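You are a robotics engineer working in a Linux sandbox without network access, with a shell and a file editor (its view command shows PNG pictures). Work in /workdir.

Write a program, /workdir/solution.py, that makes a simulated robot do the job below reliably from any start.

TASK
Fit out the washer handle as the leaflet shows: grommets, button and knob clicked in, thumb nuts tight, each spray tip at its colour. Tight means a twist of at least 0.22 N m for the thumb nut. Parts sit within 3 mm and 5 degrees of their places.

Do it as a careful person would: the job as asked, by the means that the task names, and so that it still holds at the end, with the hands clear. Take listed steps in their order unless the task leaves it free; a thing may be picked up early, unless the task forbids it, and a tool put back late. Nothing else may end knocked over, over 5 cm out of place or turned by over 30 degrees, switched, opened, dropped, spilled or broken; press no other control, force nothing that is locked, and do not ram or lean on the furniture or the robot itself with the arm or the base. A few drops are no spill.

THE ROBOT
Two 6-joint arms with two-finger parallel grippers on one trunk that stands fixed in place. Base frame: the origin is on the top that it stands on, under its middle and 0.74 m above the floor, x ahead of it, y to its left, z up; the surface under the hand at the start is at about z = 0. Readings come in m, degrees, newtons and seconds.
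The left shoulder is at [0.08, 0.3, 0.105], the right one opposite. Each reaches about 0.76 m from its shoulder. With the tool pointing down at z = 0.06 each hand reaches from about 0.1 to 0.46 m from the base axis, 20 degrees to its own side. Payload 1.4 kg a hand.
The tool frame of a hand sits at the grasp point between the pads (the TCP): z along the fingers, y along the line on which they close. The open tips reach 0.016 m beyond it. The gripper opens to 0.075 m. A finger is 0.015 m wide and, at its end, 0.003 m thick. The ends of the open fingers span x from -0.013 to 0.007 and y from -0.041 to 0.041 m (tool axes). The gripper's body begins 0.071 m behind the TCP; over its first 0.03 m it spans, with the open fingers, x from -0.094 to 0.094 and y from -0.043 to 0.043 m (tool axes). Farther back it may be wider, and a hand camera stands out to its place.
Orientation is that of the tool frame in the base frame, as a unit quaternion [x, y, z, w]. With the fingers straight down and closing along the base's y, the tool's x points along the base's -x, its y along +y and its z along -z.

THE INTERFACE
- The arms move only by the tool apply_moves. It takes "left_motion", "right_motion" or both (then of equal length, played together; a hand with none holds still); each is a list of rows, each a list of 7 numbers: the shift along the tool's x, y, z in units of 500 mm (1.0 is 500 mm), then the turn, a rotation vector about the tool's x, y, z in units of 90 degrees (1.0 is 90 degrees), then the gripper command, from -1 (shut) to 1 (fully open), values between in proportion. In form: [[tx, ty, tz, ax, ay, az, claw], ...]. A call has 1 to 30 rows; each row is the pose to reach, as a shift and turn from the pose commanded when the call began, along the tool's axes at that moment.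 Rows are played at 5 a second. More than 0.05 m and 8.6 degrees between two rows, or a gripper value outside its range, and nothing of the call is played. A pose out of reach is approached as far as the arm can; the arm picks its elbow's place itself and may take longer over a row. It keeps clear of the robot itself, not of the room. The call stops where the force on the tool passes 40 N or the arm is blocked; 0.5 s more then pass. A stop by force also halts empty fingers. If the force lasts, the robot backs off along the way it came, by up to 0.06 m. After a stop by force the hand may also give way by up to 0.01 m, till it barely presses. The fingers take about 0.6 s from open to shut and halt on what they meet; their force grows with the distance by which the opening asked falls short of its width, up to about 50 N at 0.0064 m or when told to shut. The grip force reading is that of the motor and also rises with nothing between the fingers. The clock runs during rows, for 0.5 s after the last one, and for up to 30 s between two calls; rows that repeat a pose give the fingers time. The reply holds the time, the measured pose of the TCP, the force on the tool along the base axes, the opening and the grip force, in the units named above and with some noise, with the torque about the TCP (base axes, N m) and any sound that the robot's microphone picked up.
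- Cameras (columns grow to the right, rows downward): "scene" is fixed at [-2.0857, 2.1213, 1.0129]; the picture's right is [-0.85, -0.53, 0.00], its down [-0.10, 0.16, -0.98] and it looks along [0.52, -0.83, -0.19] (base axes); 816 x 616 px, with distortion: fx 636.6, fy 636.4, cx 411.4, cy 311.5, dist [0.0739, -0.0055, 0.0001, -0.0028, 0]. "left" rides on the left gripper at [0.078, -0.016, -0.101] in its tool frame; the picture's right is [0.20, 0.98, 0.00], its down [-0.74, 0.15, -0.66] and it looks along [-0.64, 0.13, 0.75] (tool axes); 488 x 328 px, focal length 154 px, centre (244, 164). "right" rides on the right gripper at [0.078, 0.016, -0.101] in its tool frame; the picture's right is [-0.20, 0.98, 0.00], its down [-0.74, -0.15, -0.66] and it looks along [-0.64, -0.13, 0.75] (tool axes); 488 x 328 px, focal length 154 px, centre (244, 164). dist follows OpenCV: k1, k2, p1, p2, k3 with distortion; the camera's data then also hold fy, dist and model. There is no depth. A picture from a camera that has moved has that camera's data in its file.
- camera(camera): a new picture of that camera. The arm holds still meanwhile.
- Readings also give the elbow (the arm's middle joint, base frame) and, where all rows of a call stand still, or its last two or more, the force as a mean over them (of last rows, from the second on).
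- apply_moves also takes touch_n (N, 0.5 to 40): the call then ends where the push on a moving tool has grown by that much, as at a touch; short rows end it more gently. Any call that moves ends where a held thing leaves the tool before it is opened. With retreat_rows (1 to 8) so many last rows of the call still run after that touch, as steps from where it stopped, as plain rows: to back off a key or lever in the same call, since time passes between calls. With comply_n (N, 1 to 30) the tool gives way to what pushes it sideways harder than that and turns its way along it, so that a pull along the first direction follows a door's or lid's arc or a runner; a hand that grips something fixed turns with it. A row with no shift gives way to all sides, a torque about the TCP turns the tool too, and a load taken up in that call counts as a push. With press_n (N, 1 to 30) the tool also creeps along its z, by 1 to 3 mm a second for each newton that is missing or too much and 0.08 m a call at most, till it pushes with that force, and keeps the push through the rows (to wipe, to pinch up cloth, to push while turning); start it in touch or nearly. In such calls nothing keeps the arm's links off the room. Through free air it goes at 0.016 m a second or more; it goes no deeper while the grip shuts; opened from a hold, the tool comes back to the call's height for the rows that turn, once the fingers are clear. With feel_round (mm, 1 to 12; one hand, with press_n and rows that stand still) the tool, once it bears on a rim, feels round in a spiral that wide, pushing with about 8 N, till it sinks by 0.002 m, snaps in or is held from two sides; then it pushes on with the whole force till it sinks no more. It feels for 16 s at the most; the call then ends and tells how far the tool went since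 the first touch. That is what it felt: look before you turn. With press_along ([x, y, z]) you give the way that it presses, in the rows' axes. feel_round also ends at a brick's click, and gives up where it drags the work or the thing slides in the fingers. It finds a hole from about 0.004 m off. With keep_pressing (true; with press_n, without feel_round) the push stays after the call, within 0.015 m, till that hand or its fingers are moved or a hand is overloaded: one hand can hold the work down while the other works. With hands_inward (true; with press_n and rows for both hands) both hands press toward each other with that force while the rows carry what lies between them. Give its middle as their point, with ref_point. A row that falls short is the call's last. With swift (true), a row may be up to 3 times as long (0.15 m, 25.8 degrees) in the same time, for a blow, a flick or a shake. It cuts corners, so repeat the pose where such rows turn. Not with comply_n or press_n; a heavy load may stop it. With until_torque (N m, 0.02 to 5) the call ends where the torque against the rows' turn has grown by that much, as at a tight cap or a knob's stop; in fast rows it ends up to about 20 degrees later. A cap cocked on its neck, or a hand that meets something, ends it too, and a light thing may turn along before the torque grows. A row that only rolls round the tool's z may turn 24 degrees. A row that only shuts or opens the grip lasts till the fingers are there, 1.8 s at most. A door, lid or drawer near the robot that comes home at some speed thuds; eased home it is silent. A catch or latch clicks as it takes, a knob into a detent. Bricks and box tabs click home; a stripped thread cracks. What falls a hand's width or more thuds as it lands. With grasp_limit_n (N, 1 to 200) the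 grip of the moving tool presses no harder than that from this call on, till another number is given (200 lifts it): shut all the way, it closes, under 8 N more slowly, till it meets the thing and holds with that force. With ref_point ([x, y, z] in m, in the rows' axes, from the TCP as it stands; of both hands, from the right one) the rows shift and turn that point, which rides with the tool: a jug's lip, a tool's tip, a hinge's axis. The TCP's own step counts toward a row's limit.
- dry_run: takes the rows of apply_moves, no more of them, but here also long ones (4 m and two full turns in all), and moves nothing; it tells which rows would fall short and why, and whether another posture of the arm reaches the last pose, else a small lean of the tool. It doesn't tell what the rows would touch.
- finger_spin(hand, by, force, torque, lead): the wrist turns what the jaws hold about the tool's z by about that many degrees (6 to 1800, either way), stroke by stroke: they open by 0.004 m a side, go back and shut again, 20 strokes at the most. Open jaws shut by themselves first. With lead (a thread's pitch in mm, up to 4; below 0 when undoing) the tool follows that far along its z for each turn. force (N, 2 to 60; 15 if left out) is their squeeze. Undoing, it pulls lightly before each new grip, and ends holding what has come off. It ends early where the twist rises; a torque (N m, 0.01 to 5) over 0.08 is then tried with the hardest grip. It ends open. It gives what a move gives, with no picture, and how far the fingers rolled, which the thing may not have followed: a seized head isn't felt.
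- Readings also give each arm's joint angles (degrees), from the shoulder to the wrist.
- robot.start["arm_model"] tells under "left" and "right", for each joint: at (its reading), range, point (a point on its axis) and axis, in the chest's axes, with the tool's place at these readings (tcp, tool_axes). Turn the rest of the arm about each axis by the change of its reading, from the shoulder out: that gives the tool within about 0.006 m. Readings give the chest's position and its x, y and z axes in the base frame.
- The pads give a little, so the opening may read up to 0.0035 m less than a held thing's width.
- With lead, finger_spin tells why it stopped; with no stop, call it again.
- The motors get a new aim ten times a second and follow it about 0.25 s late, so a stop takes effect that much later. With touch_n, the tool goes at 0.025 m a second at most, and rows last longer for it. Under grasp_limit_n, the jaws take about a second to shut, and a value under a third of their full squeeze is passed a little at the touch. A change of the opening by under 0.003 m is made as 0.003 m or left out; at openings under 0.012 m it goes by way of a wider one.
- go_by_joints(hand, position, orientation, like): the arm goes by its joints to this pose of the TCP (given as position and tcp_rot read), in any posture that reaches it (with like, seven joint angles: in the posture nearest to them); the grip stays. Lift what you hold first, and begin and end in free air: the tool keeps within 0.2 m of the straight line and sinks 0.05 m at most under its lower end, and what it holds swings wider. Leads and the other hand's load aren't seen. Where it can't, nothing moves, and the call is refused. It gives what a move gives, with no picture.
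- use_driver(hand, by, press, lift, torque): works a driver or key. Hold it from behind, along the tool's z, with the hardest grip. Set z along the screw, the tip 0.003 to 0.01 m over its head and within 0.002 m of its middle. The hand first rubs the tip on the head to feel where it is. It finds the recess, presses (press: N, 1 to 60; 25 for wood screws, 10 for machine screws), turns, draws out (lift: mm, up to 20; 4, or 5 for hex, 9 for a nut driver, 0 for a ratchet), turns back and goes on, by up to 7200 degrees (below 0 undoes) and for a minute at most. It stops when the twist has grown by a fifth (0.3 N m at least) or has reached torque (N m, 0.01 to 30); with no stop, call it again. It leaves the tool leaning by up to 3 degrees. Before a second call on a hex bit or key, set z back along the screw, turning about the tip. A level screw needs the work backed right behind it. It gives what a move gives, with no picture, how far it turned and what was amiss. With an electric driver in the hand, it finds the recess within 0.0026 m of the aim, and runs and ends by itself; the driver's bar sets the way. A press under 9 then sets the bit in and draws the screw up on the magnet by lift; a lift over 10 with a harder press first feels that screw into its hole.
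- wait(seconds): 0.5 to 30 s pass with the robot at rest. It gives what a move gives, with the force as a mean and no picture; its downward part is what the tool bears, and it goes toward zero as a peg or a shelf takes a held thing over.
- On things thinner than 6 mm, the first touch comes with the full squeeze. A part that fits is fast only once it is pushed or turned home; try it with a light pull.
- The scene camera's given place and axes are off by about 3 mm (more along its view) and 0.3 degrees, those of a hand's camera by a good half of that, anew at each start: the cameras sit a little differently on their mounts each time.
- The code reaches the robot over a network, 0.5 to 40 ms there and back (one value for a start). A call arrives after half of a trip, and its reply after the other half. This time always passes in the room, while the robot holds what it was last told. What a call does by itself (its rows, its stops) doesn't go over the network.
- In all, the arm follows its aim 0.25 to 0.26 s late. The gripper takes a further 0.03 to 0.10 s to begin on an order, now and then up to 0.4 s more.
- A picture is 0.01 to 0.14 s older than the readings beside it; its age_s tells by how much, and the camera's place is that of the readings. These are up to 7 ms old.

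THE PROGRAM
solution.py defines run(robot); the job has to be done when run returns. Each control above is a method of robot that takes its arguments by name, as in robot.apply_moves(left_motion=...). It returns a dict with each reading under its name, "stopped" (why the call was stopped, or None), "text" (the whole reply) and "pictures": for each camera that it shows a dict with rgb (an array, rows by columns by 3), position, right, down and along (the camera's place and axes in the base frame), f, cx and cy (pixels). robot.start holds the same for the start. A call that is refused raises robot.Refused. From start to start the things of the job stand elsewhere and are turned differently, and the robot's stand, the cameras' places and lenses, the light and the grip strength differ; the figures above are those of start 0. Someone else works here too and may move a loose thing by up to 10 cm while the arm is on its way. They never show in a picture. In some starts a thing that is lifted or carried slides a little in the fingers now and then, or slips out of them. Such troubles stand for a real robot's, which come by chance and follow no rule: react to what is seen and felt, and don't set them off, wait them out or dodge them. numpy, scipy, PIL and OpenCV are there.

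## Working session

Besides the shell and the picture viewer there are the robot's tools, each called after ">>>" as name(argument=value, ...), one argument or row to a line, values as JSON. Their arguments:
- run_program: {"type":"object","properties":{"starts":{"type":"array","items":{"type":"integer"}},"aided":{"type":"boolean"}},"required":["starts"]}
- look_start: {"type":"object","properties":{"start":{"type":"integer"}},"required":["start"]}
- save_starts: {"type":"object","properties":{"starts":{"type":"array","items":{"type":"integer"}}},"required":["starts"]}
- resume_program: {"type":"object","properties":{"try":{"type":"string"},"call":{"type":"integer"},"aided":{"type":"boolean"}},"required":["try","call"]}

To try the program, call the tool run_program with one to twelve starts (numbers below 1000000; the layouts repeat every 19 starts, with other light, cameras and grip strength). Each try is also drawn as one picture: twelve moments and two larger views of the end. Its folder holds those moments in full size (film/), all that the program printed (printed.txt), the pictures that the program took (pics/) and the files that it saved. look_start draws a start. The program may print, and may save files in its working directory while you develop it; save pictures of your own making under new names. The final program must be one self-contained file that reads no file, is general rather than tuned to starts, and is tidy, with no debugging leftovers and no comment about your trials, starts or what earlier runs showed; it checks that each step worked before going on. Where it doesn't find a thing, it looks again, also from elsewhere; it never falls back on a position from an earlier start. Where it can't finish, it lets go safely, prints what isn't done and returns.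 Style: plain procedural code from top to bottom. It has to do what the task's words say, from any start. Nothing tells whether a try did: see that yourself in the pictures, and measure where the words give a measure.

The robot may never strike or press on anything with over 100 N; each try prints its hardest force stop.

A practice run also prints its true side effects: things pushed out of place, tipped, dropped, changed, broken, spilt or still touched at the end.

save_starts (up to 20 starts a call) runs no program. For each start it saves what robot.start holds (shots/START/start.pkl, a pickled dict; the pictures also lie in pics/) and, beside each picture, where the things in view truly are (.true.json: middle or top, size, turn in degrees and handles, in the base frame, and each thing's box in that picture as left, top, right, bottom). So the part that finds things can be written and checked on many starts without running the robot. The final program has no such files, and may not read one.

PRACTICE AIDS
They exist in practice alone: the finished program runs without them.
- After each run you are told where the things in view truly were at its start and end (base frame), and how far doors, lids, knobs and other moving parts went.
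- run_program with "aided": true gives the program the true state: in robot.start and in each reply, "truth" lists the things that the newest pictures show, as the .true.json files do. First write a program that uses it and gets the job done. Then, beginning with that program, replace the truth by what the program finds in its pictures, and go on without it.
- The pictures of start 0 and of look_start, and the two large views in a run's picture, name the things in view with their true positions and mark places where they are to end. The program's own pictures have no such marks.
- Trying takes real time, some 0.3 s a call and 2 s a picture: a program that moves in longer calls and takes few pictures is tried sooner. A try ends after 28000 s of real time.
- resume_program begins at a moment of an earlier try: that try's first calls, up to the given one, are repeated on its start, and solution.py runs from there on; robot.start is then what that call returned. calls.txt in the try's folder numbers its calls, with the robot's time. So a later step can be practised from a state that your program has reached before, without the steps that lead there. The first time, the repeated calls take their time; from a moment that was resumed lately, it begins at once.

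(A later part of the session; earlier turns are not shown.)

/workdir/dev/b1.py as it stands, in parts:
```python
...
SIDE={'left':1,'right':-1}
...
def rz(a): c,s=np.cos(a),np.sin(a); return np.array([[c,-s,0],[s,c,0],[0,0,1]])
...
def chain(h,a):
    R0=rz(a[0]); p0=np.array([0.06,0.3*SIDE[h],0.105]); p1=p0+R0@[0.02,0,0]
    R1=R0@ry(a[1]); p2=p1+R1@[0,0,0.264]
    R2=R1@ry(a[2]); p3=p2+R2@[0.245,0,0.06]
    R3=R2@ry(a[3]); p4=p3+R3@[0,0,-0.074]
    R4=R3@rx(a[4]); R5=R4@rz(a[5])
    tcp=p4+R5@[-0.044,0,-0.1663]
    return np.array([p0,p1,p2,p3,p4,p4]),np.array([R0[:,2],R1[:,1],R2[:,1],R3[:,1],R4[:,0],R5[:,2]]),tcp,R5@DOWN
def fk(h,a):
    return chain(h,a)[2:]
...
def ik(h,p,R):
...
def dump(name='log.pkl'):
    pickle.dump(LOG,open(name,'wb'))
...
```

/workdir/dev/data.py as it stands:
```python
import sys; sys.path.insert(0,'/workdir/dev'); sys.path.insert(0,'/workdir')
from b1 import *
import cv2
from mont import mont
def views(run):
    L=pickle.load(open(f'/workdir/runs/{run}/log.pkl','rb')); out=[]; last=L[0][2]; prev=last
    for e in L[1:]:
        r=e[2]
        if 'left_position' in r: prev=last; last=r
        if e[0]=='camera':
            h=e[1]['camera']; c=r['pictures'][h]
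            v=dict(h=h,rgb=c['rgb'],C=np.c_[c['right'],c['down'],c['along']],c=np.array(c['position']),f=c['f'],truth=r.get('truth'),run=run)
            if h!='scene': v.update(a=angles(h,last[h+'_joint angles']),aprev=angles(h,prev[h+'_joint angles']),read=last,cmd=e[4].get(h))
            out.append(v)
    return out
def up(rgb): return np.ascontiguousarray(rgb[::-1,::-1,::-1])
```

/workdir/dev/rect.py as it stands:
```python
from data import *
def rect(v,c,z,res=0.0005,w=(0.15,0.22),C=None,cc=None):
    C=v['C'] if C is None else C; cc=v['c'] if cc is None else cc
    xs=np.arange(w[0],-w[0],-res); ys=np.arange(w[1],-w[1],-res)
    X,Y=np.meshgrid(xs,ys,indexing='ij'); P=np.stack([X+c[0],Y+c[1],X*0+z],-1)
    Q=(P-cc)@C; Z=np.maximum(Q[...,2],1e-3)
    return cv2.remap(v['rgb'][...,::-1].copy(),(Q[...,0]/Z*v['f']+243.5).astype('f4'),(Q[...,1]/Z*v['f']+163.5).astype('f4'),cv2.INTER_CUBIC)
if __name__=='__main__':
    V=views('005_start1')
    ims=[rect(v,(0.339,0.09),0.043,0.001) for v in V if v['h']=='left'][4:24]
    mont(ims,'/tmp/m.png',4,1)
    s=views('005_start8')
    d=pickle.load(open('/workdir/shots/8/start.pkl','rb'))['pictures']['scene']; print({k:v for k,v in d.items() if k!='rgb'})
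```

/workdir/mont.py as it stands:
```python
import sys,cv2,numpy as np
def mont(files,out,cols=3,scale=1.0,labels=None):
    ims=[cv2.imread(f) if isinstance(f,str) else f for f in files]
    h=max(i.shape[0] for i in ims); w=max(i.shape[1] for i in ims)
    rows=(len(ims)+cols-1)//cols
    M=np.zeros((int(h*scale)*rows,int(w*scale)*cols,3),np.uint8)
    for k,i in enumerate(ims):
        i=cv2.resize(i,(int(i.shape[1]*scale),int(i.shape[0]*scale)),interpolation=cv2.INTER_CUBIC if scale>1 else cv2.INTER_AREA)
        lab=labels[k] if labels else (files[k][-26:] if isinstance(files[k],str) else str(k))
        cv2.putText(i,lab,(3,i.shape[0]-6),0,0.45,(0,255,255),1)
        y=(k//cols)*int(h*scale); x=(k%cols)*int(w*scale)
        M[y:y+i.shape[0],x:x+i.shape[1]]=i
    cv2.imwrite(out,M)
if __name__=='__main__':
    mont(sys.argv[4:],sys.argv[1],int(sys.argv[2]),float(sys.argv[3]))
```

View /tmp/m.png

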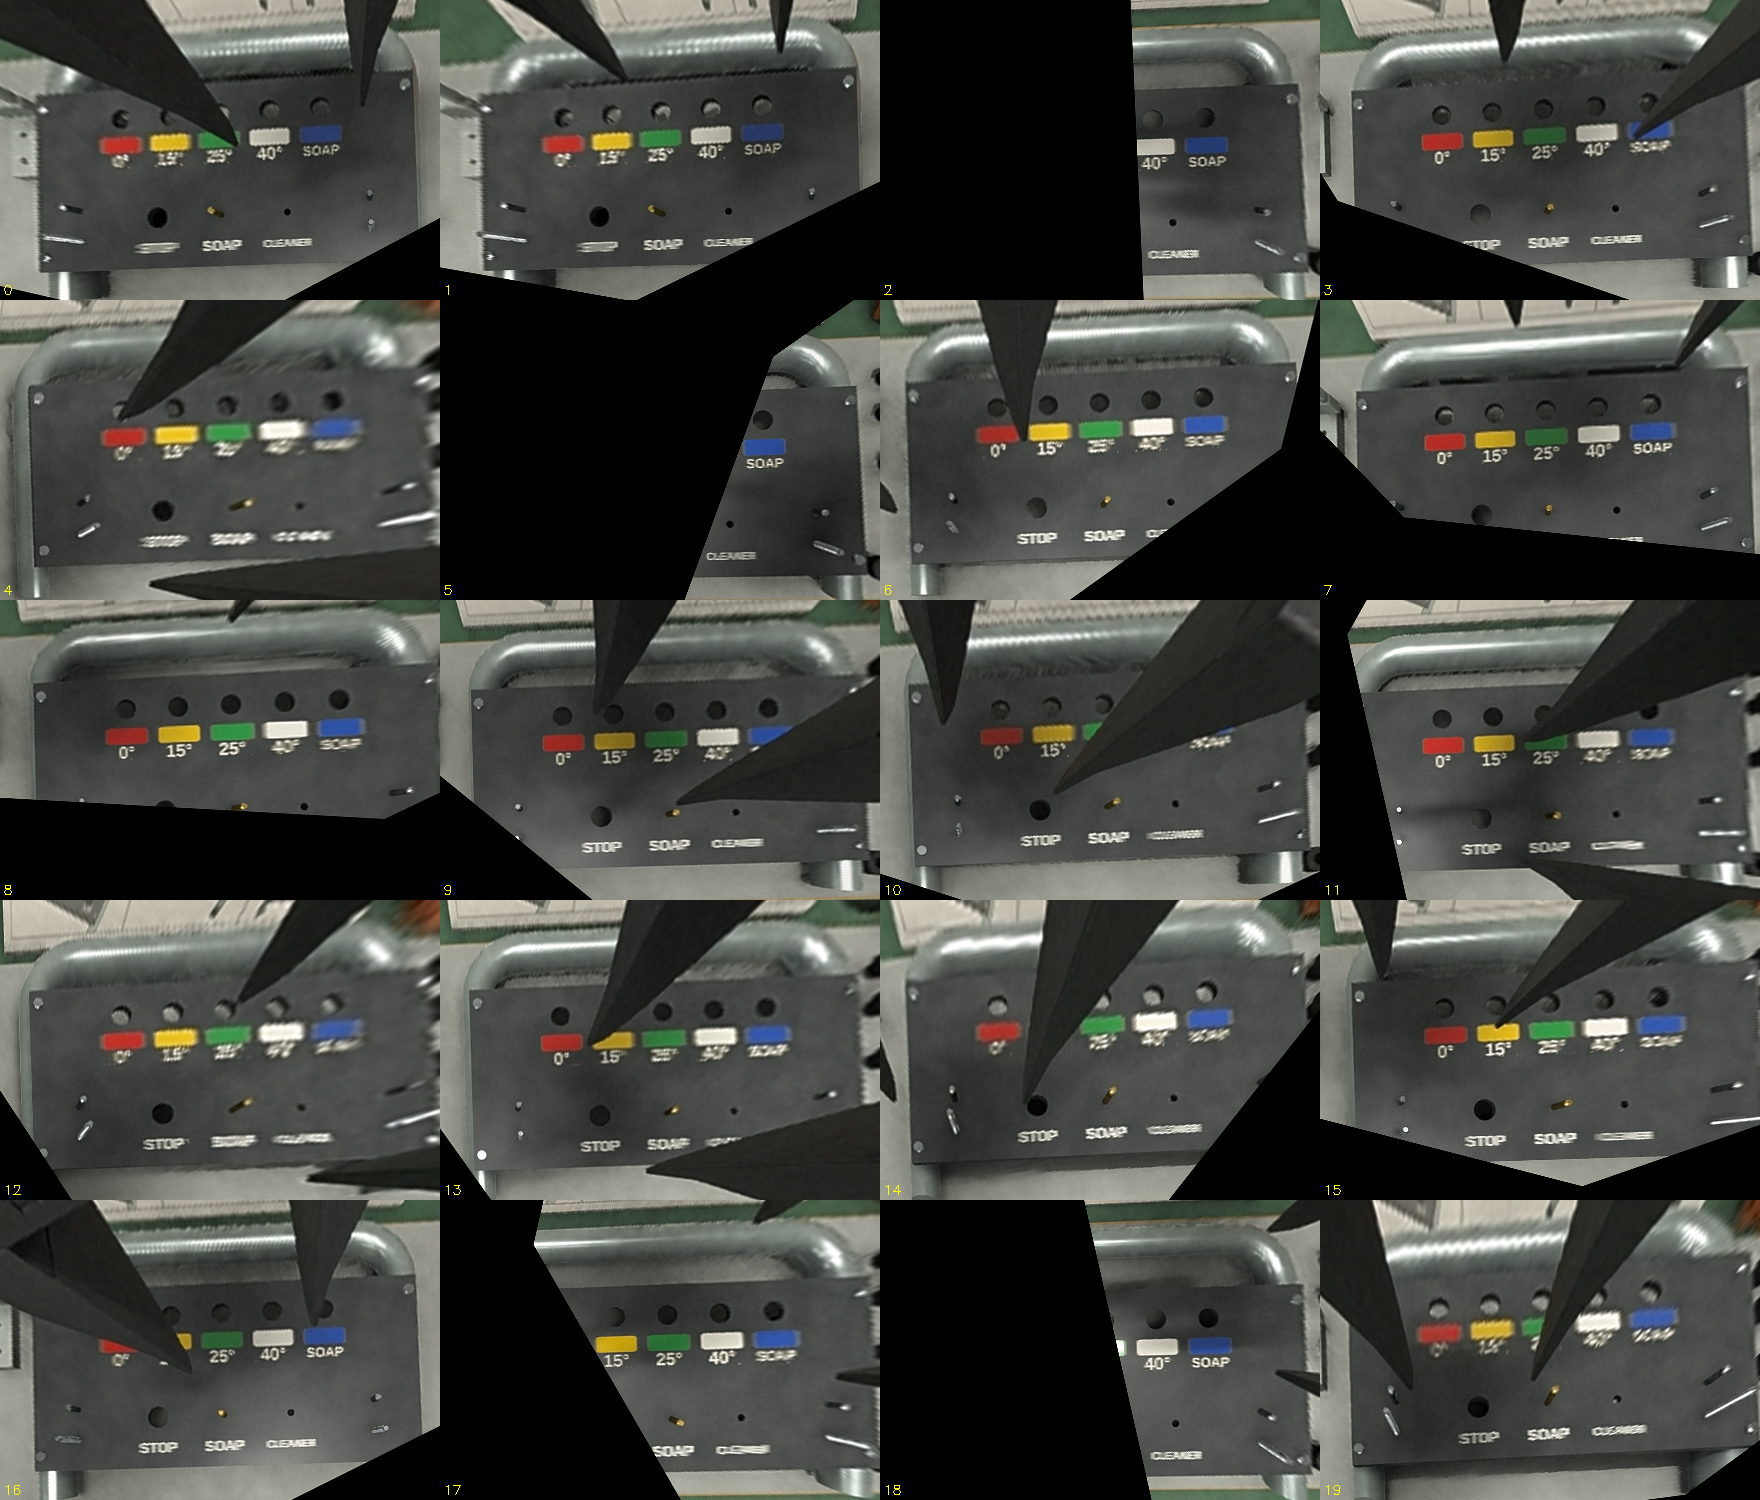

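```bash
cd /workdir/dev; cat > ba.py <<'E'
from data import *
from rect import rect
F=154.5
def proj(P,C,c):
    Q=(P-c)@C; return Q[:,:2]/np.maximum(Q[:,2:],1e-3)*F+[243.5,163.5],Q
def seg(a,b,n):
    a=np.array(a,float); b=np.array(b,float); t=(np.arange(n)+0.5)/n
    return a+t[:,None]*(b-a),np.tile((b-a)/np.linalg.norm(b-a),(n,1))
def circ(c,r,n):
    t=np.arange(n)*2*np.pi/n
    return np.array(c)+r*np.c_[np.cos(t),np.sin(t),0*t],np.c_[-np.sin(t),np.cos(t),0*t]
def box(x,y,a,b,n,m,inset=0.0,z=0):
    return [seg([x-a,y-b+inset,z],[x-a,y+b-inset,z],n),seg([x+a,y-b+inset,z],[x+a,y+b-inset,z],n),seg([x-a+inset,y-b,z],[x+a-inset,y-b,z],m),seg([x-a+inset,y+b,z],[x+a-inset,y+b,z],m)]
names='pa pb hx hr lx la lb lz sx sy sr cx cy cr rx ry rr rz'.split()
th0=np.array([0.09,0.185,0.06,0.0095,0.033,0.008,0.02,0,-0.04,0.065,0.01,-0.04,-0.065,0.0035,0.078,0.175,0.005,0.001])
def model(th):
    pa,pb,hx,hr,lx,la,lb,lz,sx,sy,sr,cx,cy,cr,rx_,ry_,rr,rz_=th
    L=box(0,0,pa,pb,30,15,0.004)
    for i in range(5):
        L.append(circ([hx,0.1-0.05*i,0],hr,14)); L+=box(lx,0.1-0.05*i,la,lb,8,3,0.003,lz)
    L.append(circ([sx,sy,0],sr,16)); L.append(circ([cx,cy,0],cr,8))
    for a in(-1,1):
        for b in(-1,1): L.append(circ([a*rx_,b*ry_,rz_],rr,8))
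    return np.vstack([l[0] for l in L]),np.vstack([l[1] for l in L])
def gripmask(V):
    m={}
    for h in('left','right'):
        A=np.array([v['rgb'].astype('f4').mean(2) for v in V if v['h']==h])
        k=(np.percentile(A,85,axis=0)<85)&(A.std(0)<22)
        k=cv2.morphologyEx(k.astype('u1'),cv2.MORPH_OPEN,np.ones((2,2)))
        n,lab=cv2.connectedComponents(k); k=lab==lab[320,244]
        m[h]=cv2.dilate(cv2.morphologyEx(k.astype('u1'),cv2.MORPH_CLOSE,np.ones((9,9))),np.ones((7,7)))
    return m
def search(img,mask,P,T,C,c,rng):
    p,Q=proj(P,C,c); p2,_=proj(P+T*1e-4,C,c); t=p2-p; t/=np.linalg.norm(t,axis=1,keepdims=True)+1e-12; n=np.c_[-t[:,1],t[:,0]]
    ok=(Q[:,2]>0.02)&(p[:,0]>3)&(p[:,0]<484)&(p[:,1]>3)&(p[:,1]<324)
    ok[ok]&=mask[p[ok,1].round().astype(int),p[ok,0].round().astype(int)]==0
    s=np.arange(-rng-1,rng+1.01,0.5)
    g=p[:,None]+s[None,:,None]*n[:,None]
    pr=sum(cv2.remap(img,(g[...,0]+k*t[:,None,0]).astype('f4'),(g[...,1]+k*t[:,None,1]).astype('f4'),cv2.INTER_CUBIC) for k in(-0.7,0,0.7))/3
    d=np.linalg.norm(pr[:,2:]-pr[:,:-2],axis=2); s=s[1:-1]
    pk=(d[:,1:-1]>=d[:,:-2])&(d[:,1:-1]>=d[:,2:])
    sc=np.where(pk,d[:,1:-1]*np.exp(-0.5*(s[1:-1]/(rng*0.8))**2),0); j=sc.argmax(1)+1; i=np.arange(len(p))
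    a,b,e=d[i,j-1],d[i,j],d[i,j+1]; off=s[j]+0.5*0.5*(a-e)/np.minimum(a-2*b+e,-1e-6)
    ok&=(sc.max(1)>0)&(b>9)
    return ok,p+n*off[:,None],n,np.minimum(b/25,1)
def jac(P,C,c,n):
    p,Q=proj(P,C,c)
    g=np.c_[n*F/Q[:,2:],-(n*Q[:,:2]).sum(1)*F/Q[:,2]**2]@C.T   # d pix / d world point
    return p,g,np.c_[-g,-np.cross(P-c,g)]
def refine(v,P,T,C,c,ranges=(6,4,3,2,1.5,1.5)):
    img=v['rgb'].astype('f4')
    for rng in ranges:
        ok,q,n,w=search(img,v['mask'],P,T,C,c,rng)
        if ok.sum()<30: return None
        for it in range(4):
            p,g,J=jac(P[ok],C,c,n[ok]); r=((q[ok]-p)*n[ok]).sum(1); W=w[ok]/(1+(r/(rng*0.25))**2)
            H=J.T@(J*W[:,None])+np.diag([3e3]*3+[3e2]*3)
            d=np.linalg.solve(H,J.T@(W*r)); c=c+d[:3]; C=Rot.from_rotvec(d[3:]).as_matrix()@C
    return C,c,ok,q,n,W,r
def template():
    im=np.zeros((200,390,3),'u1')+60
    for i,col in enumerate([(30,30,180),(20,190,220),(50,140,40),(220,220,220),(180,70,30)]):
        x=195-100+50*i; cv2.rectangle(im,(x-20,100-41),(x+20,100-25),col,-1)
    return im[45:90,60:330]
def coarse(v,cen,Z):
    im=rect(v,cen,Z,0.001); mk=rect(dict(v,rgb=np.dstack([255-255*v['mask']]*3)),cen,Z,0.001)[...,0]>128
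    im[~mk]=60; best=None
    for ang in range(-6,7):
        M=cv2.getRotationMatrix2D((220,150),ang,1); r=cv2.matchTemplate(cv2.warpAffine(im,M,(440,300))[60:190],template(),cv2.TM_CCOEFF_NORMED)
        _,s,_,loc=cv2.minMaxLoc(r)
        if best is None or s>best[0]: best=(s,ang,np.array([loc[0]+135,loc[1]+60+55,1.]),M)
    s,ang,loc,M=best; o=cv2.invertAffineTransform(M)@loc
    org=np.array([cen[0]+0.15-o[1]*0.001,cen[1]+0.22-o[0]*0.001,Z]); R=rz(-np.radians(ang))
    return s,R.T@v['C'],R.T@(v['c']-org)
if __name__=='__main__':
    V=[]
    for s in (1,0,3,8):
        W=views(f'005_start{s}'); m=gripmask(W); cen=[t for t in W[0]['truth'] if t['name']=='washer handle'][0]
        for v in W:
            v['mask']=m[v['h']]; v['cen']=cen
            sc,C,c=coarse(v,cen['centre'],0.043)
            if sc>0.55: v['Cp'],v['cp']=C,c; V.append(v)
    print(len(V)); th=th0.copy()
    for outer in range(7):
        P,T=model(th); dP=[(model(th+np.eye(len(th))[k]*1e-6)[0]-P)/1e-6 for k in range(len(th))]
        H=np.eye(len(th))*1e4; b=np.zeros(len(th)); rs=[]
        for v in V:
            o=refine(v,P,T,v['Cp'],v['cp'],(8,6,4,3,2.5) if outer<2 else (4,3,2) if outer<4 else (2,1.5))
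            v['good']=False
            if o is None: continue
            C,c,ok,q,n,W,r=o; v['Cp'],v['cp']=C,c; v['rms']=np.median(abs(r)); v['n']=(abs(r)<0.6).sum()
            if outer>2 and (v['rms']>0.3 or v['n']<100): continue
            v['good']=True; rs.append(v['rms'])
            p,g,J=jac(P[ok],C,c,n[ok]); K=np.array([(g*d[ok]).sum(1) for d in dP]).T
            A=J.T@(J*W[:,None]); B=J.T@(K*W[:,None]); X=np.linalg.solve(A,B)
            H+=K.T@(K*W[:,None])-B.T@X; b+=K.T@(W*r)-X.T@(J.T@(W*r))
        th=th+np.linalg.solve(H,b); print(len(rs),np.median(rs),{k:round(float(x)*1000,2) for k,x in zip(names,th)})
    pickle.dump((V,th),open('ba.pkl','wb'))
    ims=[]
    for v in V[::14][:12]:
        im=cv2.resize(v['rgb'][...,::-1],None,fx=2,fy=2); p,Q=proj(P,v['Cp'],v['cp'])
        for x in p[Q[:,2]>0.02]: cv2.circle(im,tuple(int(k) for k in (x*2+0.5).round()),1,(255,0,255) if v['good'] else (0,0,255),-1)
        ims.append(im[::-1,::-1][250:].copy())
    mont(ims[:8],'/tmp/m.png',2,1)
E
python3 ba.py
```

```text
146
146 0.2911217647979175 {'pa': 90.07, 'pb': 186.51, 'hx': 59.85, 'hr': 9.44, 'lx': 33.05, 'la': 8.01, 'lb': 20.12, 'lz': 0.21, 'sx': -40.08, 'sy': 64.77, 'sr': 10.07, 'cx': -40.21, 'cy': -64.9, 'cr': 3.31, 'rx': 78.03, 'ry': 175.76, 'rr': 4.59, 'rz': 1.54}
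146 0.2882488223406602 {'pa': 90.04, 'pb': 188.2, 'hx': 59.85, 'hr': 9.39, 'lx': 33.13, 'la': 7.98, 'lb': 20.2, 'lz': 0.39, 'sx': -39.99, 'sy': 64.78, 'sr': 10.13, 'cx': -40.12, 'cy': -64.85, 'cr': 3.26, 'rx': 77.77, 'ry': 177.31, 'rr': 4.16, 'rz': 1.75}
146 0.2159971600324574 {'pa': 89.99, 'pb': 189.35, 'hx': 59.93, 'hr': 9.4, 'lx': 33.26, 'la': 7.92, 'lb': 20.26, 'lz': 0.47, 'sx': -39.88, 'sy': 64.93, 'sr': 10.17, 'cx': -39.97, 'cy': -64.9, 'cr': 3.27, 'rx': 77.39, 'ry': 178.47, 'rr': 3.78, 'rz': 1.8}
130 0.1601871817990268 {'pa': 89.99, 'pb': 189.93, 'hx': 59.98, 'hr': 9.42, 'lx': 33.35, 'la': 7.88, 'lb': 20.33, 'lz': 0.5, 'sx': -39.85, 'sy': 65.05, 'sr': 10.2, 'cx': -39.9, 'cy': -64.96, 'cr': 3.29, 'rx': 76.94, 'ry': 179.46, 'rr': 3.5, 'rz': 1.69}
138 0.13179352371246134 {'pa': 90.0, 'pb': 190.14, 'hx': 60.05, 'hr': 9.46, 'lx': 33.42, 'la': 7.86, 'lb': 20.39, 'lz': 0.5, 'sx': -39.84, 'sy': 65.13, 'sr': 10.21, 'cx': -39.88, 'cy': -64.99, 'cr': 3.3, 'rx': 76.74, 'ry': 179.96, 'rr': 3.39, 'rz': 1.57}
138 0.12763937099043432 {'pa': 90.02, 'pb': 190.26, 'hx': 60.08, 'hr': 9.47, 'lx': 33.46, 'la': 7.85, 'lb': 20.44, 'lz': 0.5, 'sx': -39.84, 'sy': 65.18, 'sr': 10.22, 'cx': -39.87, 'cy': -65.01, 'cr': 3.3, 'rx': 76.56, 'ry': 180.33, 'rr': 3.36, 'rz': 1.48}
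139 0.12653086795996057 {'pa': 90.03, 'pb': 190.32, 'hx': 60.1, 'hr': 9.48, 'lx': 33.48, 'la': 7.85, 'lb': 20.49, 'lz': 0.49, 'sx': -39.84, 'sy': 65.2, 'sr': 10.22, 'cx': -39.87, 'cy': -65.02, 'cr': 3.3, 'rx': 76.4, 'ry': 180.55, 'rr': 3.39, 'rz': 1.44}
```

View /tmp/m.png

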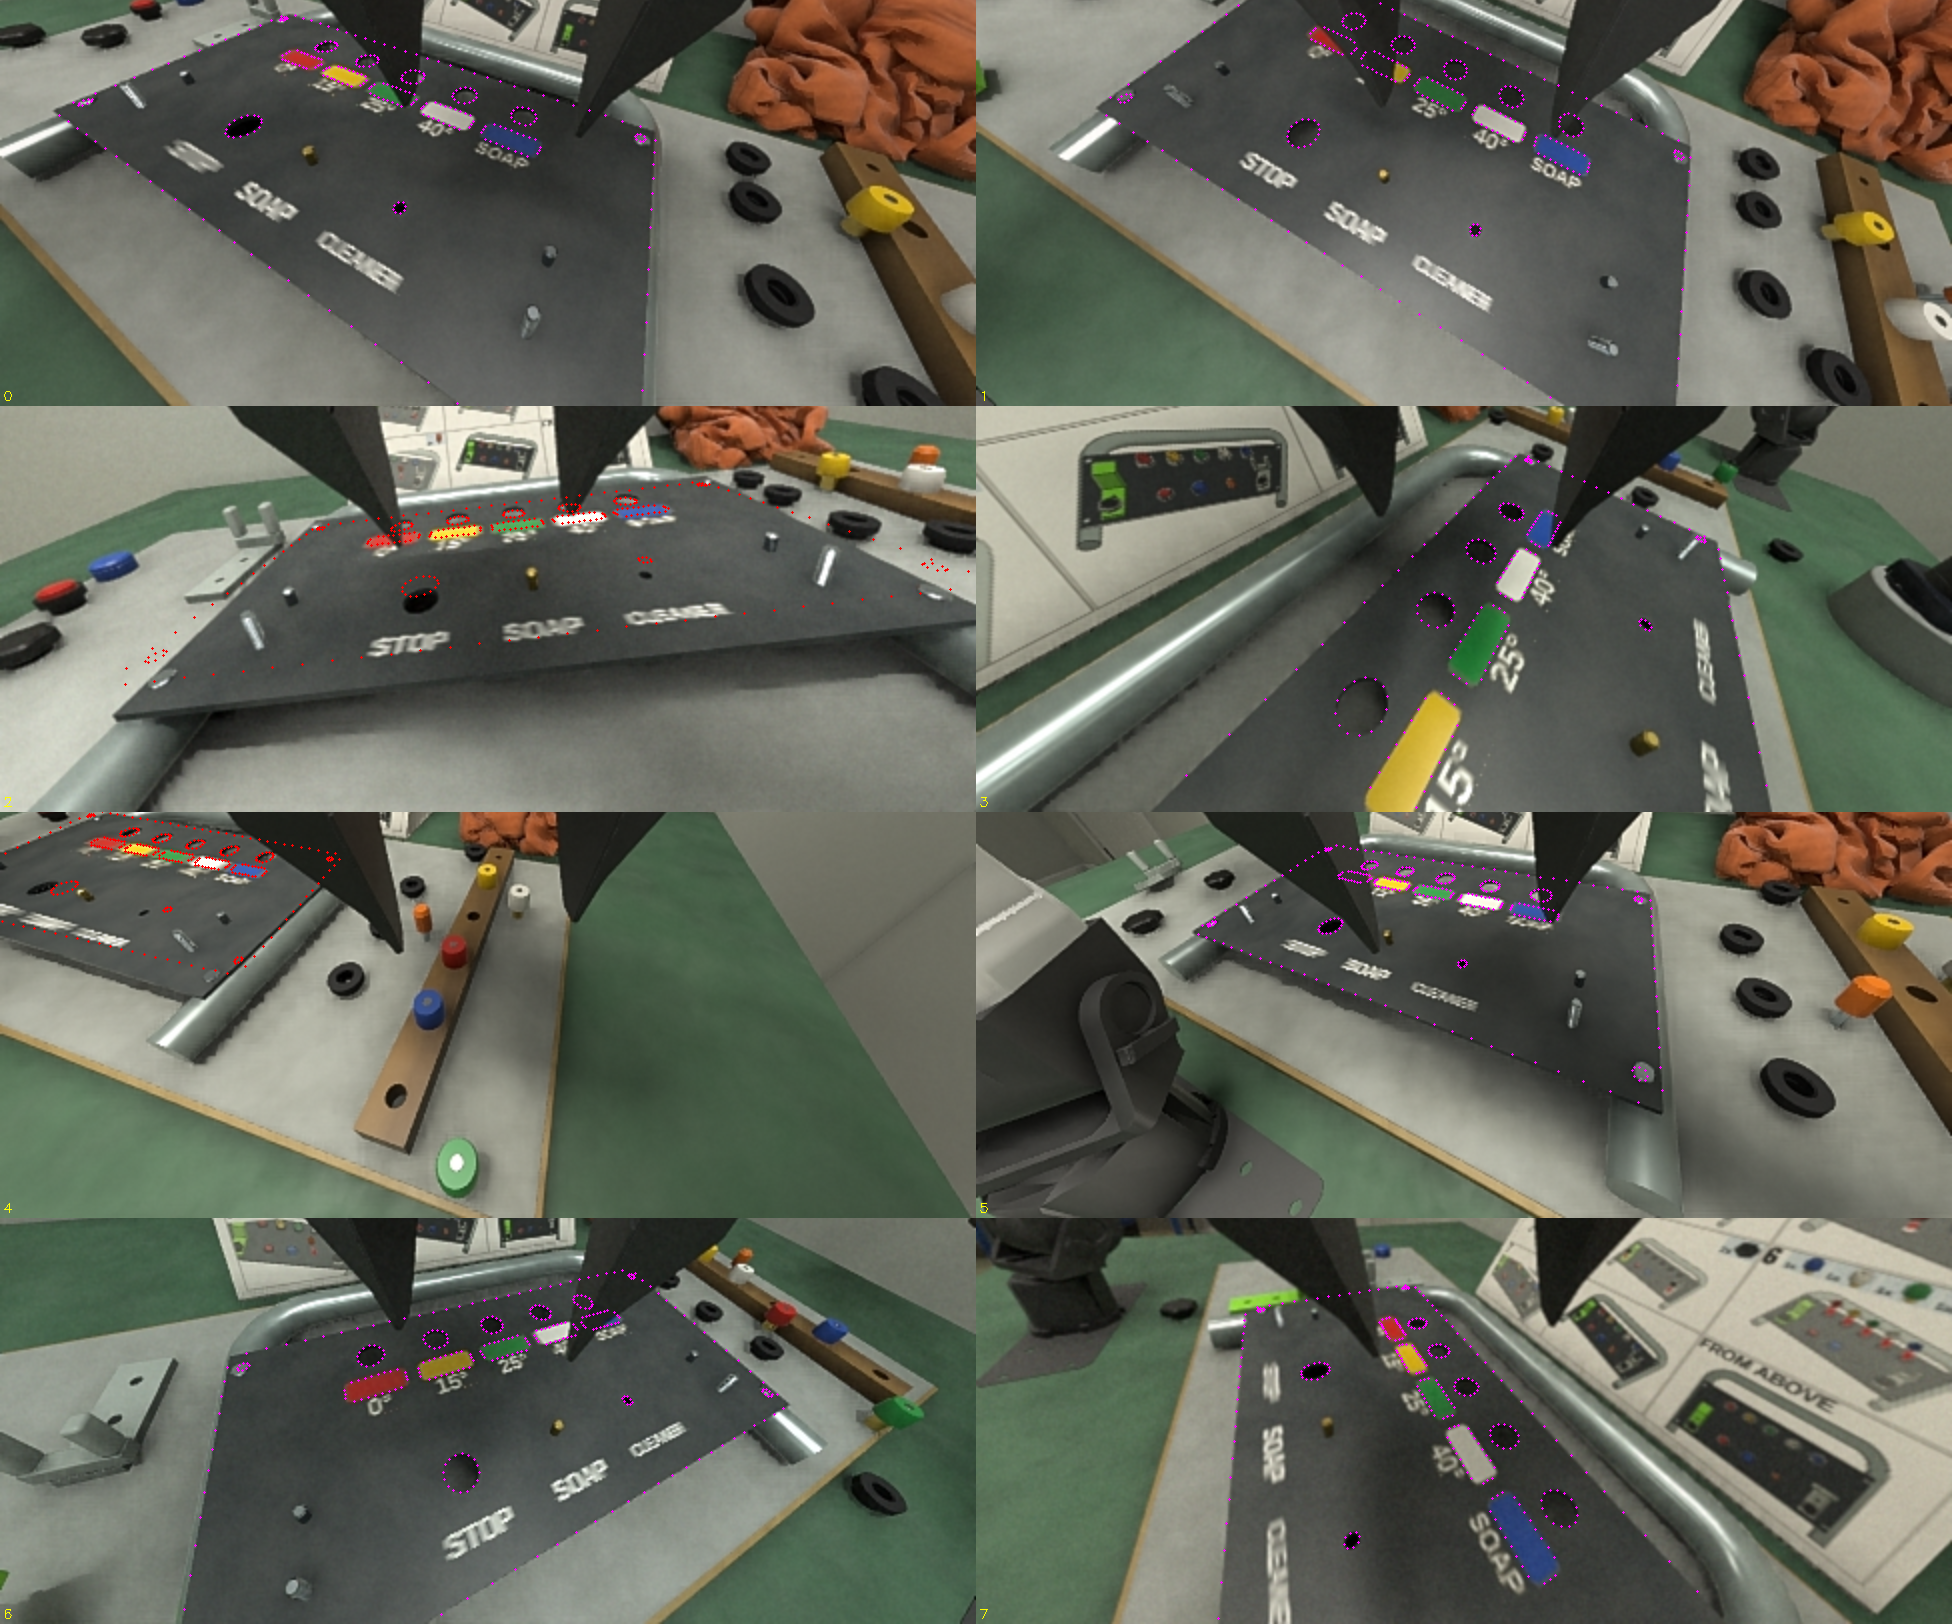

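```bash
cd /workdir/dev; cat > err.py <<'E'
from data import *
from scipy.optimize import least_squares
V,th=pickle.load(open('ba.pkl','rb'))
V=[v for v in V if v['good'] and v['rms']<0.2 and v['n']>130]
def mount(h):
    s=SIDE[h]
    C=np.array([[0.2025*s,0.9793,0],[-0.7380,0.1526*s,-0.6573],[-0.6437,0.1331*s,0.7536]]).T
    u,_,w=np.linalg.svd(C); return u@w,np.array([0.078,-0.0161*s,-0.1013])
def gtorque(h,a):
    o,ax,tcp,R=chain(h,a)
    coms=[(1,(o[1]+o[2])/2,1.4),(2,(o[2]+o[3])/2,1.0),(3,(o[3]+o[4])/2,0.45),(4,o[4],0.4),(5,tcp+R@[-0.04,0,-0.1],0.6)]
    return np.array([sum(np.cross(c-o[j],[0,0,-9.81*m])@ax[j] for k,c,m in coms if k>=j) for j in range(6)])
if __name__=='__main__':
  for run in sorted(set(v['run'] for v in V)):
    for h in('left','right'):
        W=[v for v in V if v['run']==run and v['h']==h]
        if len(W)<8: continue
        Cm,cm=mount(h); cen=W[0]['cen']; Rp=rz(np.radians(cen['yaw']+90)); org=np.array(cen['centre'])+Rp@[-0.024,0,0]; org[2]=0.045
        for v in W:
            R=v['C']@Cm.T; v['ar']=ik(h,v['c']-R@cm,R); v['tau']=gtorque(h,v['ar']); v['dir']=np.sign(v['a']-v['aprev'])
        def res(x,mode):
            out=[]
            for v in W:
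                a=v['ar']+x[:6]
                if mode>=1: a=a+x[15:21]*v['tau']
                if mode>=2: a=a+x[21:27]*v['dir']
                if mode>=3: a=a+x[27:33]*np.tanh(v['tau']/0.05)
                p,R=fk(h,a); C=R@Rot.from_rotvec(x[9:12]).as_matrix()@Cm; c=p+R@(cm+x[6:9])
                out.append(np.r_[(c-(Rp@v['cp']+org+x[12:15]))*1000,np.degrees(Rot.from_matrix(C@(Rp@v['Cp']).T).as_rotvec())*3])
            return np.r_[np.ravel(out),x[:6]*5,x[6:9]*200,x[9:12]*100,x[12:15]*[300,500,50],x[15:]*5]
        for mode in range(4):
            r=least_squares(res,np.zeros(33),args=(mode,),loss='soft_l1'); e=r.fun[:len(W)*6].reshape(-1,6); x=r.x
            print(run,h,len(W),mode,'rms',(np.sqrt((e**2).mean(0))/[1,1,1,3,3,3]).round(2))
            if mode in(1,3): print('     off',np.degrees(x[:6]).round(2),'cam',(x[6:9]*1000).round(1),np.degrees(x[9:12]).round(2),'org',(x[12:15]*1000).round(1),'k',np.degrees(x[15:21]).round(2),*(['dir',np.degrees(x[21:27]).round(2),'sg',np.degrees(x[27:33]).round(2)] if mode==3 else []))
E
python3 err.py
```

```text
005_start0 left 13 0 rms [0.35 0.47 0.56 0.11 0.21 0.22]
005_start0 left 13 1 rms [0.31 0.34 0.29 0.1  0.14 0.21]
     off [-0.21 -0.34  1.26  4.15 -0.09 -1.4 ] cam [ 0.7  1.  -0. ] [ 0.01 -0.22 -0.03] org [-19.9  -1.6   2.9] k [ 0.    0.04 -0.11  1.13  2.44 -0.33]
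005_start0 left 13 2 rms [0.27 0.25 0.31 0.08 0.12 0.08]
005_start0 left 13 3 rms [0.27 0.24 0.31 0.08 0.12 0.08]
     off [-0.25 -0.12  0.13  4.6  -0.09 -1.36] cam [ 0.8  1.1 -0.2] [ 0.05 -0.14 -0.03] org [-19.6  -1.7   5.3] k [ 0.    0.03 -0.03  0.86 -2.19  0.03] dir [-0.15 -0.07  0.   -0.03 -0.1  -0.06] sg [-0.   -0.12  0.13  0.02  0.19  0.54]
005_start0 right 14 0 rms [0.73 0.72 0.49 0.08 0.11 0.19]
005_start0 right 14 1 rms [0.71 0.71 0.48 0.08 0.12 0.19]
     off [ 1.05  0.33 -1.27  1.18 -2.1   1.33] cam [ 0.1 -0.6  1.8] [ 0.07 -0.29  0.01] org [-5.1 -2.4  1.9] k [ 0.    0.03  0.19  0.19 -0.07  1.19]
005_start0 right 14 2 rms [0.54 0.52 0.41 0.08 0.1  0.12]
005_start0 right 14 3 rms [0.49 0.52 0.41 0.08 0.11 0.12]
     off [ 0.98  0.53 -0.04  1.02 -2.11  1.48] cam [ 0.7 -1.1  2.3] [ 0.05 -0.23  0.03] org [-3.1 -0.4 -3.1] k [-0.    0.01 -0.03  0.24  1.35 -0.08] dir [-0.14 -0.04  0.02 -0.01 -0.06 -0.21] sg [-0.    0.53 -0.04 -0.59 -0.19 -1.69]
005_start1 left 17 0 rms [0.58 0.65 0.75 0.18 0.19 0.19]
005_start1 left 17 1 rms [0.57 0.59 0.59 0.14 0.12 0.19]
     off [-0.2  -0.59  1.61 -0.98  0.75 -1.87] cam [2.2 0.9 0.7] [-0.08 -0.12 -0.03] org [-1.9  2.9 -5. ] k [-0.    0.09 -0.02  0.58  0.28  1.45]
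005_start1 left 17 2 rms [0.52 0.56 0.62 0.12 0.1  0.09]
005_start1 left 17 3 rms [0.52 0.56 0.61 0.1  0.1  0.1 ]
     off [-0.23 -0.2   0.54 -0.55  0.78 -1.81] cam [2.3 1.1 0.2] [-0.11 -0.17 -0.03] org [-1.6  2.8 -2.7] k [ 0.    0.07 -0.01  0.29  1.54  0.04] dir [-0.13 -0.05 -0.04 -0.05 -0.1  -0.04] sg [-0.   -0.2   0.54  0.05 -0.17  0.83]
005_start1 right 18 0 rms [0.79 0.5  0.58 0.13 0.17 0.2 ]
005_start1 right 18 1 rms [0.81 0.42 0.5  0.07 0.13 0.19]
     off [-0.12 -0.87 -1.59  2.13  0.16 -4.31] cam [ 0.5 -0.8 -0.5] [-0.16 -0.04  0.03] org [-5.   1.8  6.5] k [-0.    0.06  0.26  0.43  2.29 -1.75]
005_start1 right 18 2 rms [0.78 0.39 0.46 0.06 0.13 0.13]
005_start1 right 18 3 rms [0.76 0.41 0.47 0.06 0.13 0.11]
     off [-0.14 -0.27 -0.79  1.84  0.21 -4.31] cam [ 0.4 -0.7 -1.3] [-0.15 -0.1   0.03] org [-4.5  2.4  5.8] k [ 0.    0.04  0.29  0.15  0.35 -0.05] dir [-0.08 -0.01 -0.03 -0.02 -0.12 -0.05] sg [-0.   -0.27 -0.79  0.13  0.1  -1.06]
005_start3 left 15 0 rms [0.61 0.42 0.7  0.17 0.14 0.14]
005_start3 left 15 1 rms [0.61 0.37 0.59 0.14 0.13 0.14]
     off [ 0.1  -0.5  -2.49 -2.35 -0.05 -0.25] cam [ 0.2 -1.7 -3.3] [-0.01 -0.01  0.05] org [11.1  1.7  2.1] k [-0.    0.07  0.49  0.01  0.81  0.05]
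005_start3 left 15 2 rms [0.29 0.18 0.46 0.12 0.1  0.09]
005_start3 left 15 3 rms [0.27 0.19 0.46 0.12 0.09 0.08]
     off [ 0.12 -0.08 -2.63 -2.22 -0.02 -0.28] cam [ 0.1 -1.5 -3.9] [0.05 0.02 0.04] org [12.5  0.8  2.8] k [-0.    0.07  0.94 -0.45  1.22 -0.04] dir [-0.13 -0.09  0.   -0.02 -0.04 -0.07] sg [-0.   -0.08 -2.63  0.09 -0.07 -0.83]
005_start3 right 15 0 rms [0.63 0.55 0.71 0.17 0.13 0.24]
005_start3 right 15 1 rms [0.56 0.54 0.6  0.16 0.12 0.24]
     off [ 0.23 -0.52  0.91 -1.93 -0.16  1.9 ] cam [-0.7  0.9  1.3] [ 0.25 -0.04 -0.03] org [ 7.1 -1.2  1.9] k [ 0.    0.04 -0.1   0.7   0.94  0.51]
005_start3 right 15 2 rms [0.43 0.3  0.56 0.15 0.11 0.11]
005_start3 right 15 3 rms [0.44 0.29 0.56 0.15 0.11 0.11]
     off [ 0.22 -0.15  0.3  -2.01 -0.18  1.91] cam [-0.6  0.6  1.3] [ 0.25 -0.03 -0.02] org [ 7.8 -0.9  1.2] k [ 0.    0.04 -0.06  0.47 -0.67  0.01] dir [-0.15 -0.05 -0.04 -0.04 -0.04 -0.08] sg [ 0.   -0.15  0.3   0.02  0.12  0.08]
005_start8 left 13 0 rms [0.91 1.44 2.3  0.3  0.47 0.33]
005_start8 left 13 1 rms [0.83 1.5  2.26 0.27 0.4  0.33]
     off [ 0.5  -0.17  2.11 -0.05  0.57  0.38] cam [-0.8  0.7 -0.6] [ 0.06 -0.2  -0.02] org [-6.5  2.7 -5.3] k [-0.    0.03  0.08  1.06  1.28 -1.48]
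005_start8 left 13 2 rms [0.69 1.38 2.21 0.27 0.39 0.34]
005_start8 left 13 3 rms [0.69 1.31 2.16 0.3  0.38 0.33]
     off [0.4  0.07 0.71 0.11 0.51 0.49] cam [-1.   0.9 -0.8] [ 0.02 -0.17 -0.02] org [-5.7  1.7 -4.4] k [-0.    0.02  0.14  0.9   5.39 -0.07] dir [-0.14  0.02  0.01 -0.03 -0.07  0.  ] sg [ 0.    0.07  0.71  0.   -0.4  -1.45]
005_start8 right 19 0 rms [0.69 0.64 0.71 0.17 0.23 0.16]
005_start8 right 19 1 rms [0.69 0.6  0.69 0.12 0.17 0.16]
     off [ 0.   -0.65 -1.35  1.72  0.81  0.45] cam [-1.8  1.3 -0. ] [ 0.06 -0.05 -0.04] org [-7.7  0.7  6.2] k [-0.    0.05  0.26  0.53  1.75  0.09]
005_start8 right 19 2 rms [0.6  0.62 0.68 0.09 0.13 0.11]
005_start8 right 19 3 rms [0.6  0.62 0.68 0.09 0.12 0.11]
     off [-0.   -0.23 -0.08  1.21  0.8   0.45] cam [-1.3  1.2 -0.2] [ 0.04 -0.09 -0.04] org [-7.2  1.1  4.3] k [ 0.    0.05  0.06  0.98 -0.42 -0.01] dir [-0.09 -0.06  0.01  0.07 -0.05 -0.07] sg [ 0.   -0.23 -0.08  0.02  0.18 -0.18]
```

```bash
cd /workdir/dev
cat > fr.py <<'E'
from err import *
for s in (1,0,3,8):
  V=views(f'005_start{s}')
  for h in('left','right'):
    W=[v for v in V if v['h']==h]; Cm,cm=mount(h); E=[];T=[];D=[];dl=[]
    for v in W:
        R=v['C']@Cm.T; ar=ik(h,v['c']-R@cm,R); ac=ik(h,*v['cmd'])
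        E.append(np.degrees(ar-ac)); T.append(gtorque(h,ar)); D.append(np.degrees(ar-v['aprev']))
    E,T,D=map(np.array,(E,T,D))
    out=[]
    for j in range(6):
        ok=abs(D[:,j])>3
        A=np.c_[np.ones(len(E)),T[:,j],np.sign(D[:,j])][ok]; x=np.linalg.lstsq(A,E[ok,j],rcond=0.02)[0]
        out.append('%5.2f %5.2f %5.2f (%.2f)'%(*x,(E[ok,j]-A@x).std()))
    print(s,h[0],' | '.join(out))
    if s==1 and h=='left':
        for e,t,d in list(zip(E,T,D))[:14]: print('    ',e.round(2),d.round(0),t.round(1))
E
python3 fr.py
```

```text
1 l  0.01  0.00 -0.20 (0.25) | -0.38  0.04 -0.92 (0.33) |  0.02  0.08 -0.95 (0.25) | -0.30 -0.18 -0.53 (0.31) | -0.02  2.43 -0.72 (0.15) | -0.05  0.00 -0.61 (0.25)
     [ 0.11 -0.47  0.34  0.72  0.75  0.41] [ 33.  -1.   1.  -2.  -1. -16.] [0.  6.4 4.9 0.1 0.  0. ]
     [ 0.16  0.67 -0.79 -0.13  0.71  0.17] [ 16. -19.  19.  -1.  -1.  -8.] [0.  3.8 4.9 0.1 0.  0. ]
     [ 0.31  0.73 -0.51 -0.59  0.52  0.1 ] [ 26.  -6.   5.   2.  -3. -20.] [0.  2.9 4.9 0.1 0.  0. ]
     [ 0.09 -0.55  0.9  -0.3  -0.77 -0.43] [-61.  24. -23.  -3.   3.  36.] [ 0.   6.3  4.9  0.2  0.  -0. ]
     [ 0.02 -1.46  1.78 -1.09 -0.77 -0.57] [-64.  16. -16.   2.  12.  73.] [ 0.   8.5  4.9  0.1 -0.  -0. ]
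     [ 0.24 -0.25  0.68 -0.55 -1.    0.45] [-3. -0. -0.  1. 13. -0.] [ 0.   8.5  4.9  0.1 -0.1  0. ]
     [-0.57 -1.54  1.63 -1.33  1.07  0.9 ] [   7.   -1.   -5.   -1.  -42. -118.] [ 0.   8.4  5.   0.3  0.1 -0. ]
     [-0.22  0.92 -0.52  0.32 -0.93 -0.74] [  7. -21.  30. -12.  21.  60.] [ 0.   5.8  5.1  0.3 -0.  -0. ]
     [-0.58  0.3  -0.48 -0.87  1.05  1.  ] [ 29. -30.  21.  15. -13. -72.] [0.  1.3 4.9 0.2 0.1 0. ]
     [ 0.24 -0.71  1.   -0.18  0.96  0.64] [-48.  43. -28. -19.  -4.   3.] [0.  7.6 5.1 0.3 0.1 0. ]
     [-0.59  0.46 -0.36 -0.84 -0.46 -0.26] [ 44. -28.  19.  18.  10. 100.] [ 0.   3.5  4.9  0.1  0.  -0. ]
     [ 0.19 -1.17  1.42  0.61 -0.64  0.74] [-27.  13.  -9. -23.  11. -17.] [ 0.   5.8  5.3  0.5 -0.  -0. ]
     [ 0.01  0.94 -0.25 -0.64  0.67  0.43] [ 27.  -6.   3.   5. -13. -22.] [ 0.   4.9  5.2  0.4  0.  -0. ]
     [ 0.28 -1.05  1.21 -0.75 -0.73  0.35] [-18.  15.  -9.  15.   2. -19.] [ 0.   6.5  4.8 -0.   0.  -0. ]
1 r  0.11  0.00 -0.18 (0.17) | -0.65  0.11 -1.01 (0.25) | -0.01 -0.02 -0.48 (0.56) | -0.26  1.01 -0.27 (0.45) | -0.07  1.53 -0.69 (0.13) | -0.16  0.00 -0.66 (0.18)
0 l -0.02  0.00 -0.13 (0.37) |  0.04 -0.06 -0.56 (0.43) |  0.02  0.10 -0.61 (0.52) | -0.10 -0.12 -0.41 (0.40) | -0.08  0.91 -0.63 (0.10) |  0.01  0.00 -0.66 (0.33)
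0 r -0.05  0.00 -0.32 (0.32) | -0.91  0.11 -1.23 (0.32) |  0.01  0.02 -0.64 (0.67) | -0.35  1.19 -0.52 (0.41) | -0.04  2.61 -0.53 (0.14) | -0.08  0.00 -0.77 (0.34)
3 l  0.10  0.00 -0.31 (0.13) | -0.32  0.04 -0.99 (0.34) |  0.01  0.07 -0.77 (0.42) | -0.08 -0.57 -0.57 (0.38) | -0.03  2.55 -0.58 (0.11) | -0.09  0.00 -0.58 (0.15)
3 r  0.06  0.00 -0.29 (0.19) | -0.05  0.03 -0.98 (0.28) |  0.01  0.01 -0.78 (0.46) | -0.14  0.55 -0.37 (0.37) | -0.05  3.64 -0.46 (0.24) |  0.02 -0.00 -0.65 (0.14)
8 l -0.13  0.00 -0.13 (0.13) |  0.68 -0.13 -0.40 (0.37) |  0.02  0.05 -0.54 (0.56) | -0.26  0.29 -0.34 (0.50) |  0.01  1.86 -0.52 (0.10) |  0.20 -0.00 -0.60 (0.17)
8 r  0.00  0.00 -0.18 (0.22) | -1.16  0.12 -1.02 (0.53) |  0.02  0.06 -0.73 (0.65) | -0.37  0.87 -0.35 (0.47) |  0.01  3.78 -0.37 (0.25) | -0.05  0.00 -0.58 (0.17)
```

```bash
cd /workdir/dev; cat > fr2.py <<'E'
from err import *
for s in (1,0,3,8):
  V=views(f'005_start{s}')
  for h in('left','right'):
    W=[v for v in V if v['h']==h]; Cm,cm=mount(h); E=[];T=[];G=[]
    for v in W:
        R=v['C']@Cm.T; ar=ik(h,v['c']-R@cm,R); ac=ik(h,*v['cmd'])
        o,ax,tcp,R=chain(h,ar); Fo=np.array(v['read'][h+'_ft_force']); To=np.array(v['read'][h+'_torque'])
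        E.append(ar-ac); T.append(np.cross(ax,tcp-o)@Fo+ax@To); G.append(gtorque(h,ar))
    E,T,G=map(np.array,(E,T,G))
    out=[]
    for j in range(6):
        A=np.c_[E[:,j],np.ones(len(E))]; x=np.linalg.lstsq(A,T[:,j],rcond=None)[0]
        out.append('%6.1f %5.2f (%.2f)'%(*x,(T[:,j]-A@x).std()))
    print(s,h[0],' | '.join(out))
E
python3 fr2.py
```

```text
1 l   31.6 -0.06 (0.30) |  -31.3  0.17 (0.25) |   98.1 -0.24 (0.44) |  -39.7  0.14 (1.11) |    4.4 -0.04 (0.16) |    6.7  0.02 (0.14)
1 r   31.0 -0.13 (0.29) |  -30.5  0.29 (0.77) |  111.3  0.60 (1.12) |  -30.7  0.23 (1.41) |    3.7 -0.03 (0.12) |    4.5  0.03 (0.16)
0 l   11.8  0.05 (0.21) |  -16.4  0.16 (0.34) |   80.5 -0.23 (0.64) |  -19.3  0.19 (0.85) |    4.0  0.02 (0.11) |    3.4  0.02 (0.10)
0 r   20.1  0.02 (0.26) |  -48.8  0.28 (0.45) |  107.2  0.10 (1.43) |  -71.9  0.24 (1.62) |    1.0  0.01 (0.12) |    3.3 -0.03 (0.17)
3 l   30.8 -0.10 (0.22) |  -34.4  0.28 (0.48) |  119.0 -0.30 (0.62) |  -50.4 -0.13 (1.30) |    0.1  0.01 (0.14) |    7.8  0.03 (0.15)
3 r   34.7  0.04 (0.29) |  -43.0  0.38 (0.34) |  116.4  0.43 (0.52) |  -47.7  0.38 (1.27) |    2.5  0.02 (0.12) |    6.2  0.01 (0.16)
8 l   38.5  0.02 (0.13) |  -29.8  0.16 (0.39) |   93.5  0.14 (0.65) |  -31.0  0.22 (0.90) |    9.0 -0.05 (0.12) |    4.4 -0.00 (0.14)
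8 r   30.1 -0.06 (0.22) |  -40.0  0.15 (0.42) |  106.1 -0.19 (0.92) |  -91.7 -0.06 (1.20) |    2.9 -0.00 (0.15) |    8.0  0.01 (0.18)
```

```bash
cd /workdir/dev; cat > fr3.py <<'E'
from err import *
D=[]
for s in (1,0,3,8):
  V=views(f'005_start{s}')
  for v in V:
        h=v['h']; Cm,cm=mount(h)
        R=v['C']@Cm.T; ar=ik(h,v['c']-R@cm,R); ac=ik(h,*v['cmd'])
        o,ax,tcp,R=chain(h,ar); Fo=np.array(v['read'][h+'_ft_force']); To=np.array(v['read'][h+'_torque'])
        D.append((ar-ac,np.cross(ax,tcp-o),ax,Fo,To))
for name,w,lam in [('force only',0,1e-6),('w.01',0.01,1e-4),('w.1 l.01',0.1,1e-2),('w1',1,1e-6),('w1 l.05',1,0.05),('w.05 l.03',0.05,0.03),('w.1 l.05',0.1,0.05),('w.1 l.1',0.1,0.1)]:
    A=[];b=[];A2=[];b2=[]
    for e,Jv,Jw,Fo,To in D:
        M=np.c_[Jv,Jw*w]; G=np.linalg.solve(M.T@M+lam**2*np.eye(6),M.T)
        A.append(G[:3]*e); b.append(Fo); A2.append(G[3:]*e*w); b2.append(To)
    A=np.vstack(A); b=np.concatenate(b); k=np.linalg.lstsq(A,b,rcond=None)[0]
    print(name,k.round(1),(b-A@k).std().round(2),b.std().round(2),(np.concatenate(b2)-np.vstack(A2)@k).std().round(3),np.concatenate(b2).std().round(3))
E
python3 fr3.py
```

```text
force only [ 33.6  25.2 169.7  -1.2  -0.2  -4.8] 2.08 3.66 0.056 0.056
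w.01 [19.7 48.  15.6  1.  -2.6  0.8] 1.58 3.66 0.773 0.056
w.1 l.01 [20.2 49.8 20.   2.1 -2.   0.8] 1.51 3.66 0.766 0.056
w1 [19.7 47.9 15.6  1.  -2.6  0.8] 1.58 3.66 0.773 0.056
w1 l.05 [22.4 53.2 29.8  3.9 -2.7  1.1] 1.49 3.66 0.749 0.056
w.05 l.03 [28.6 47.3 77.9  7.  20.8  2.8] 1.86 3.66 0.468 0.056
w.1 l.05 [28.4 50.8 70.9  8.8 27.6  2. ] 1.81 3.66 0.532 0.056
w.1 l.1 [ 36.   41.2 133.6   1.3   8.3   6.6] 2.01 3.66 0.239 0.056
```

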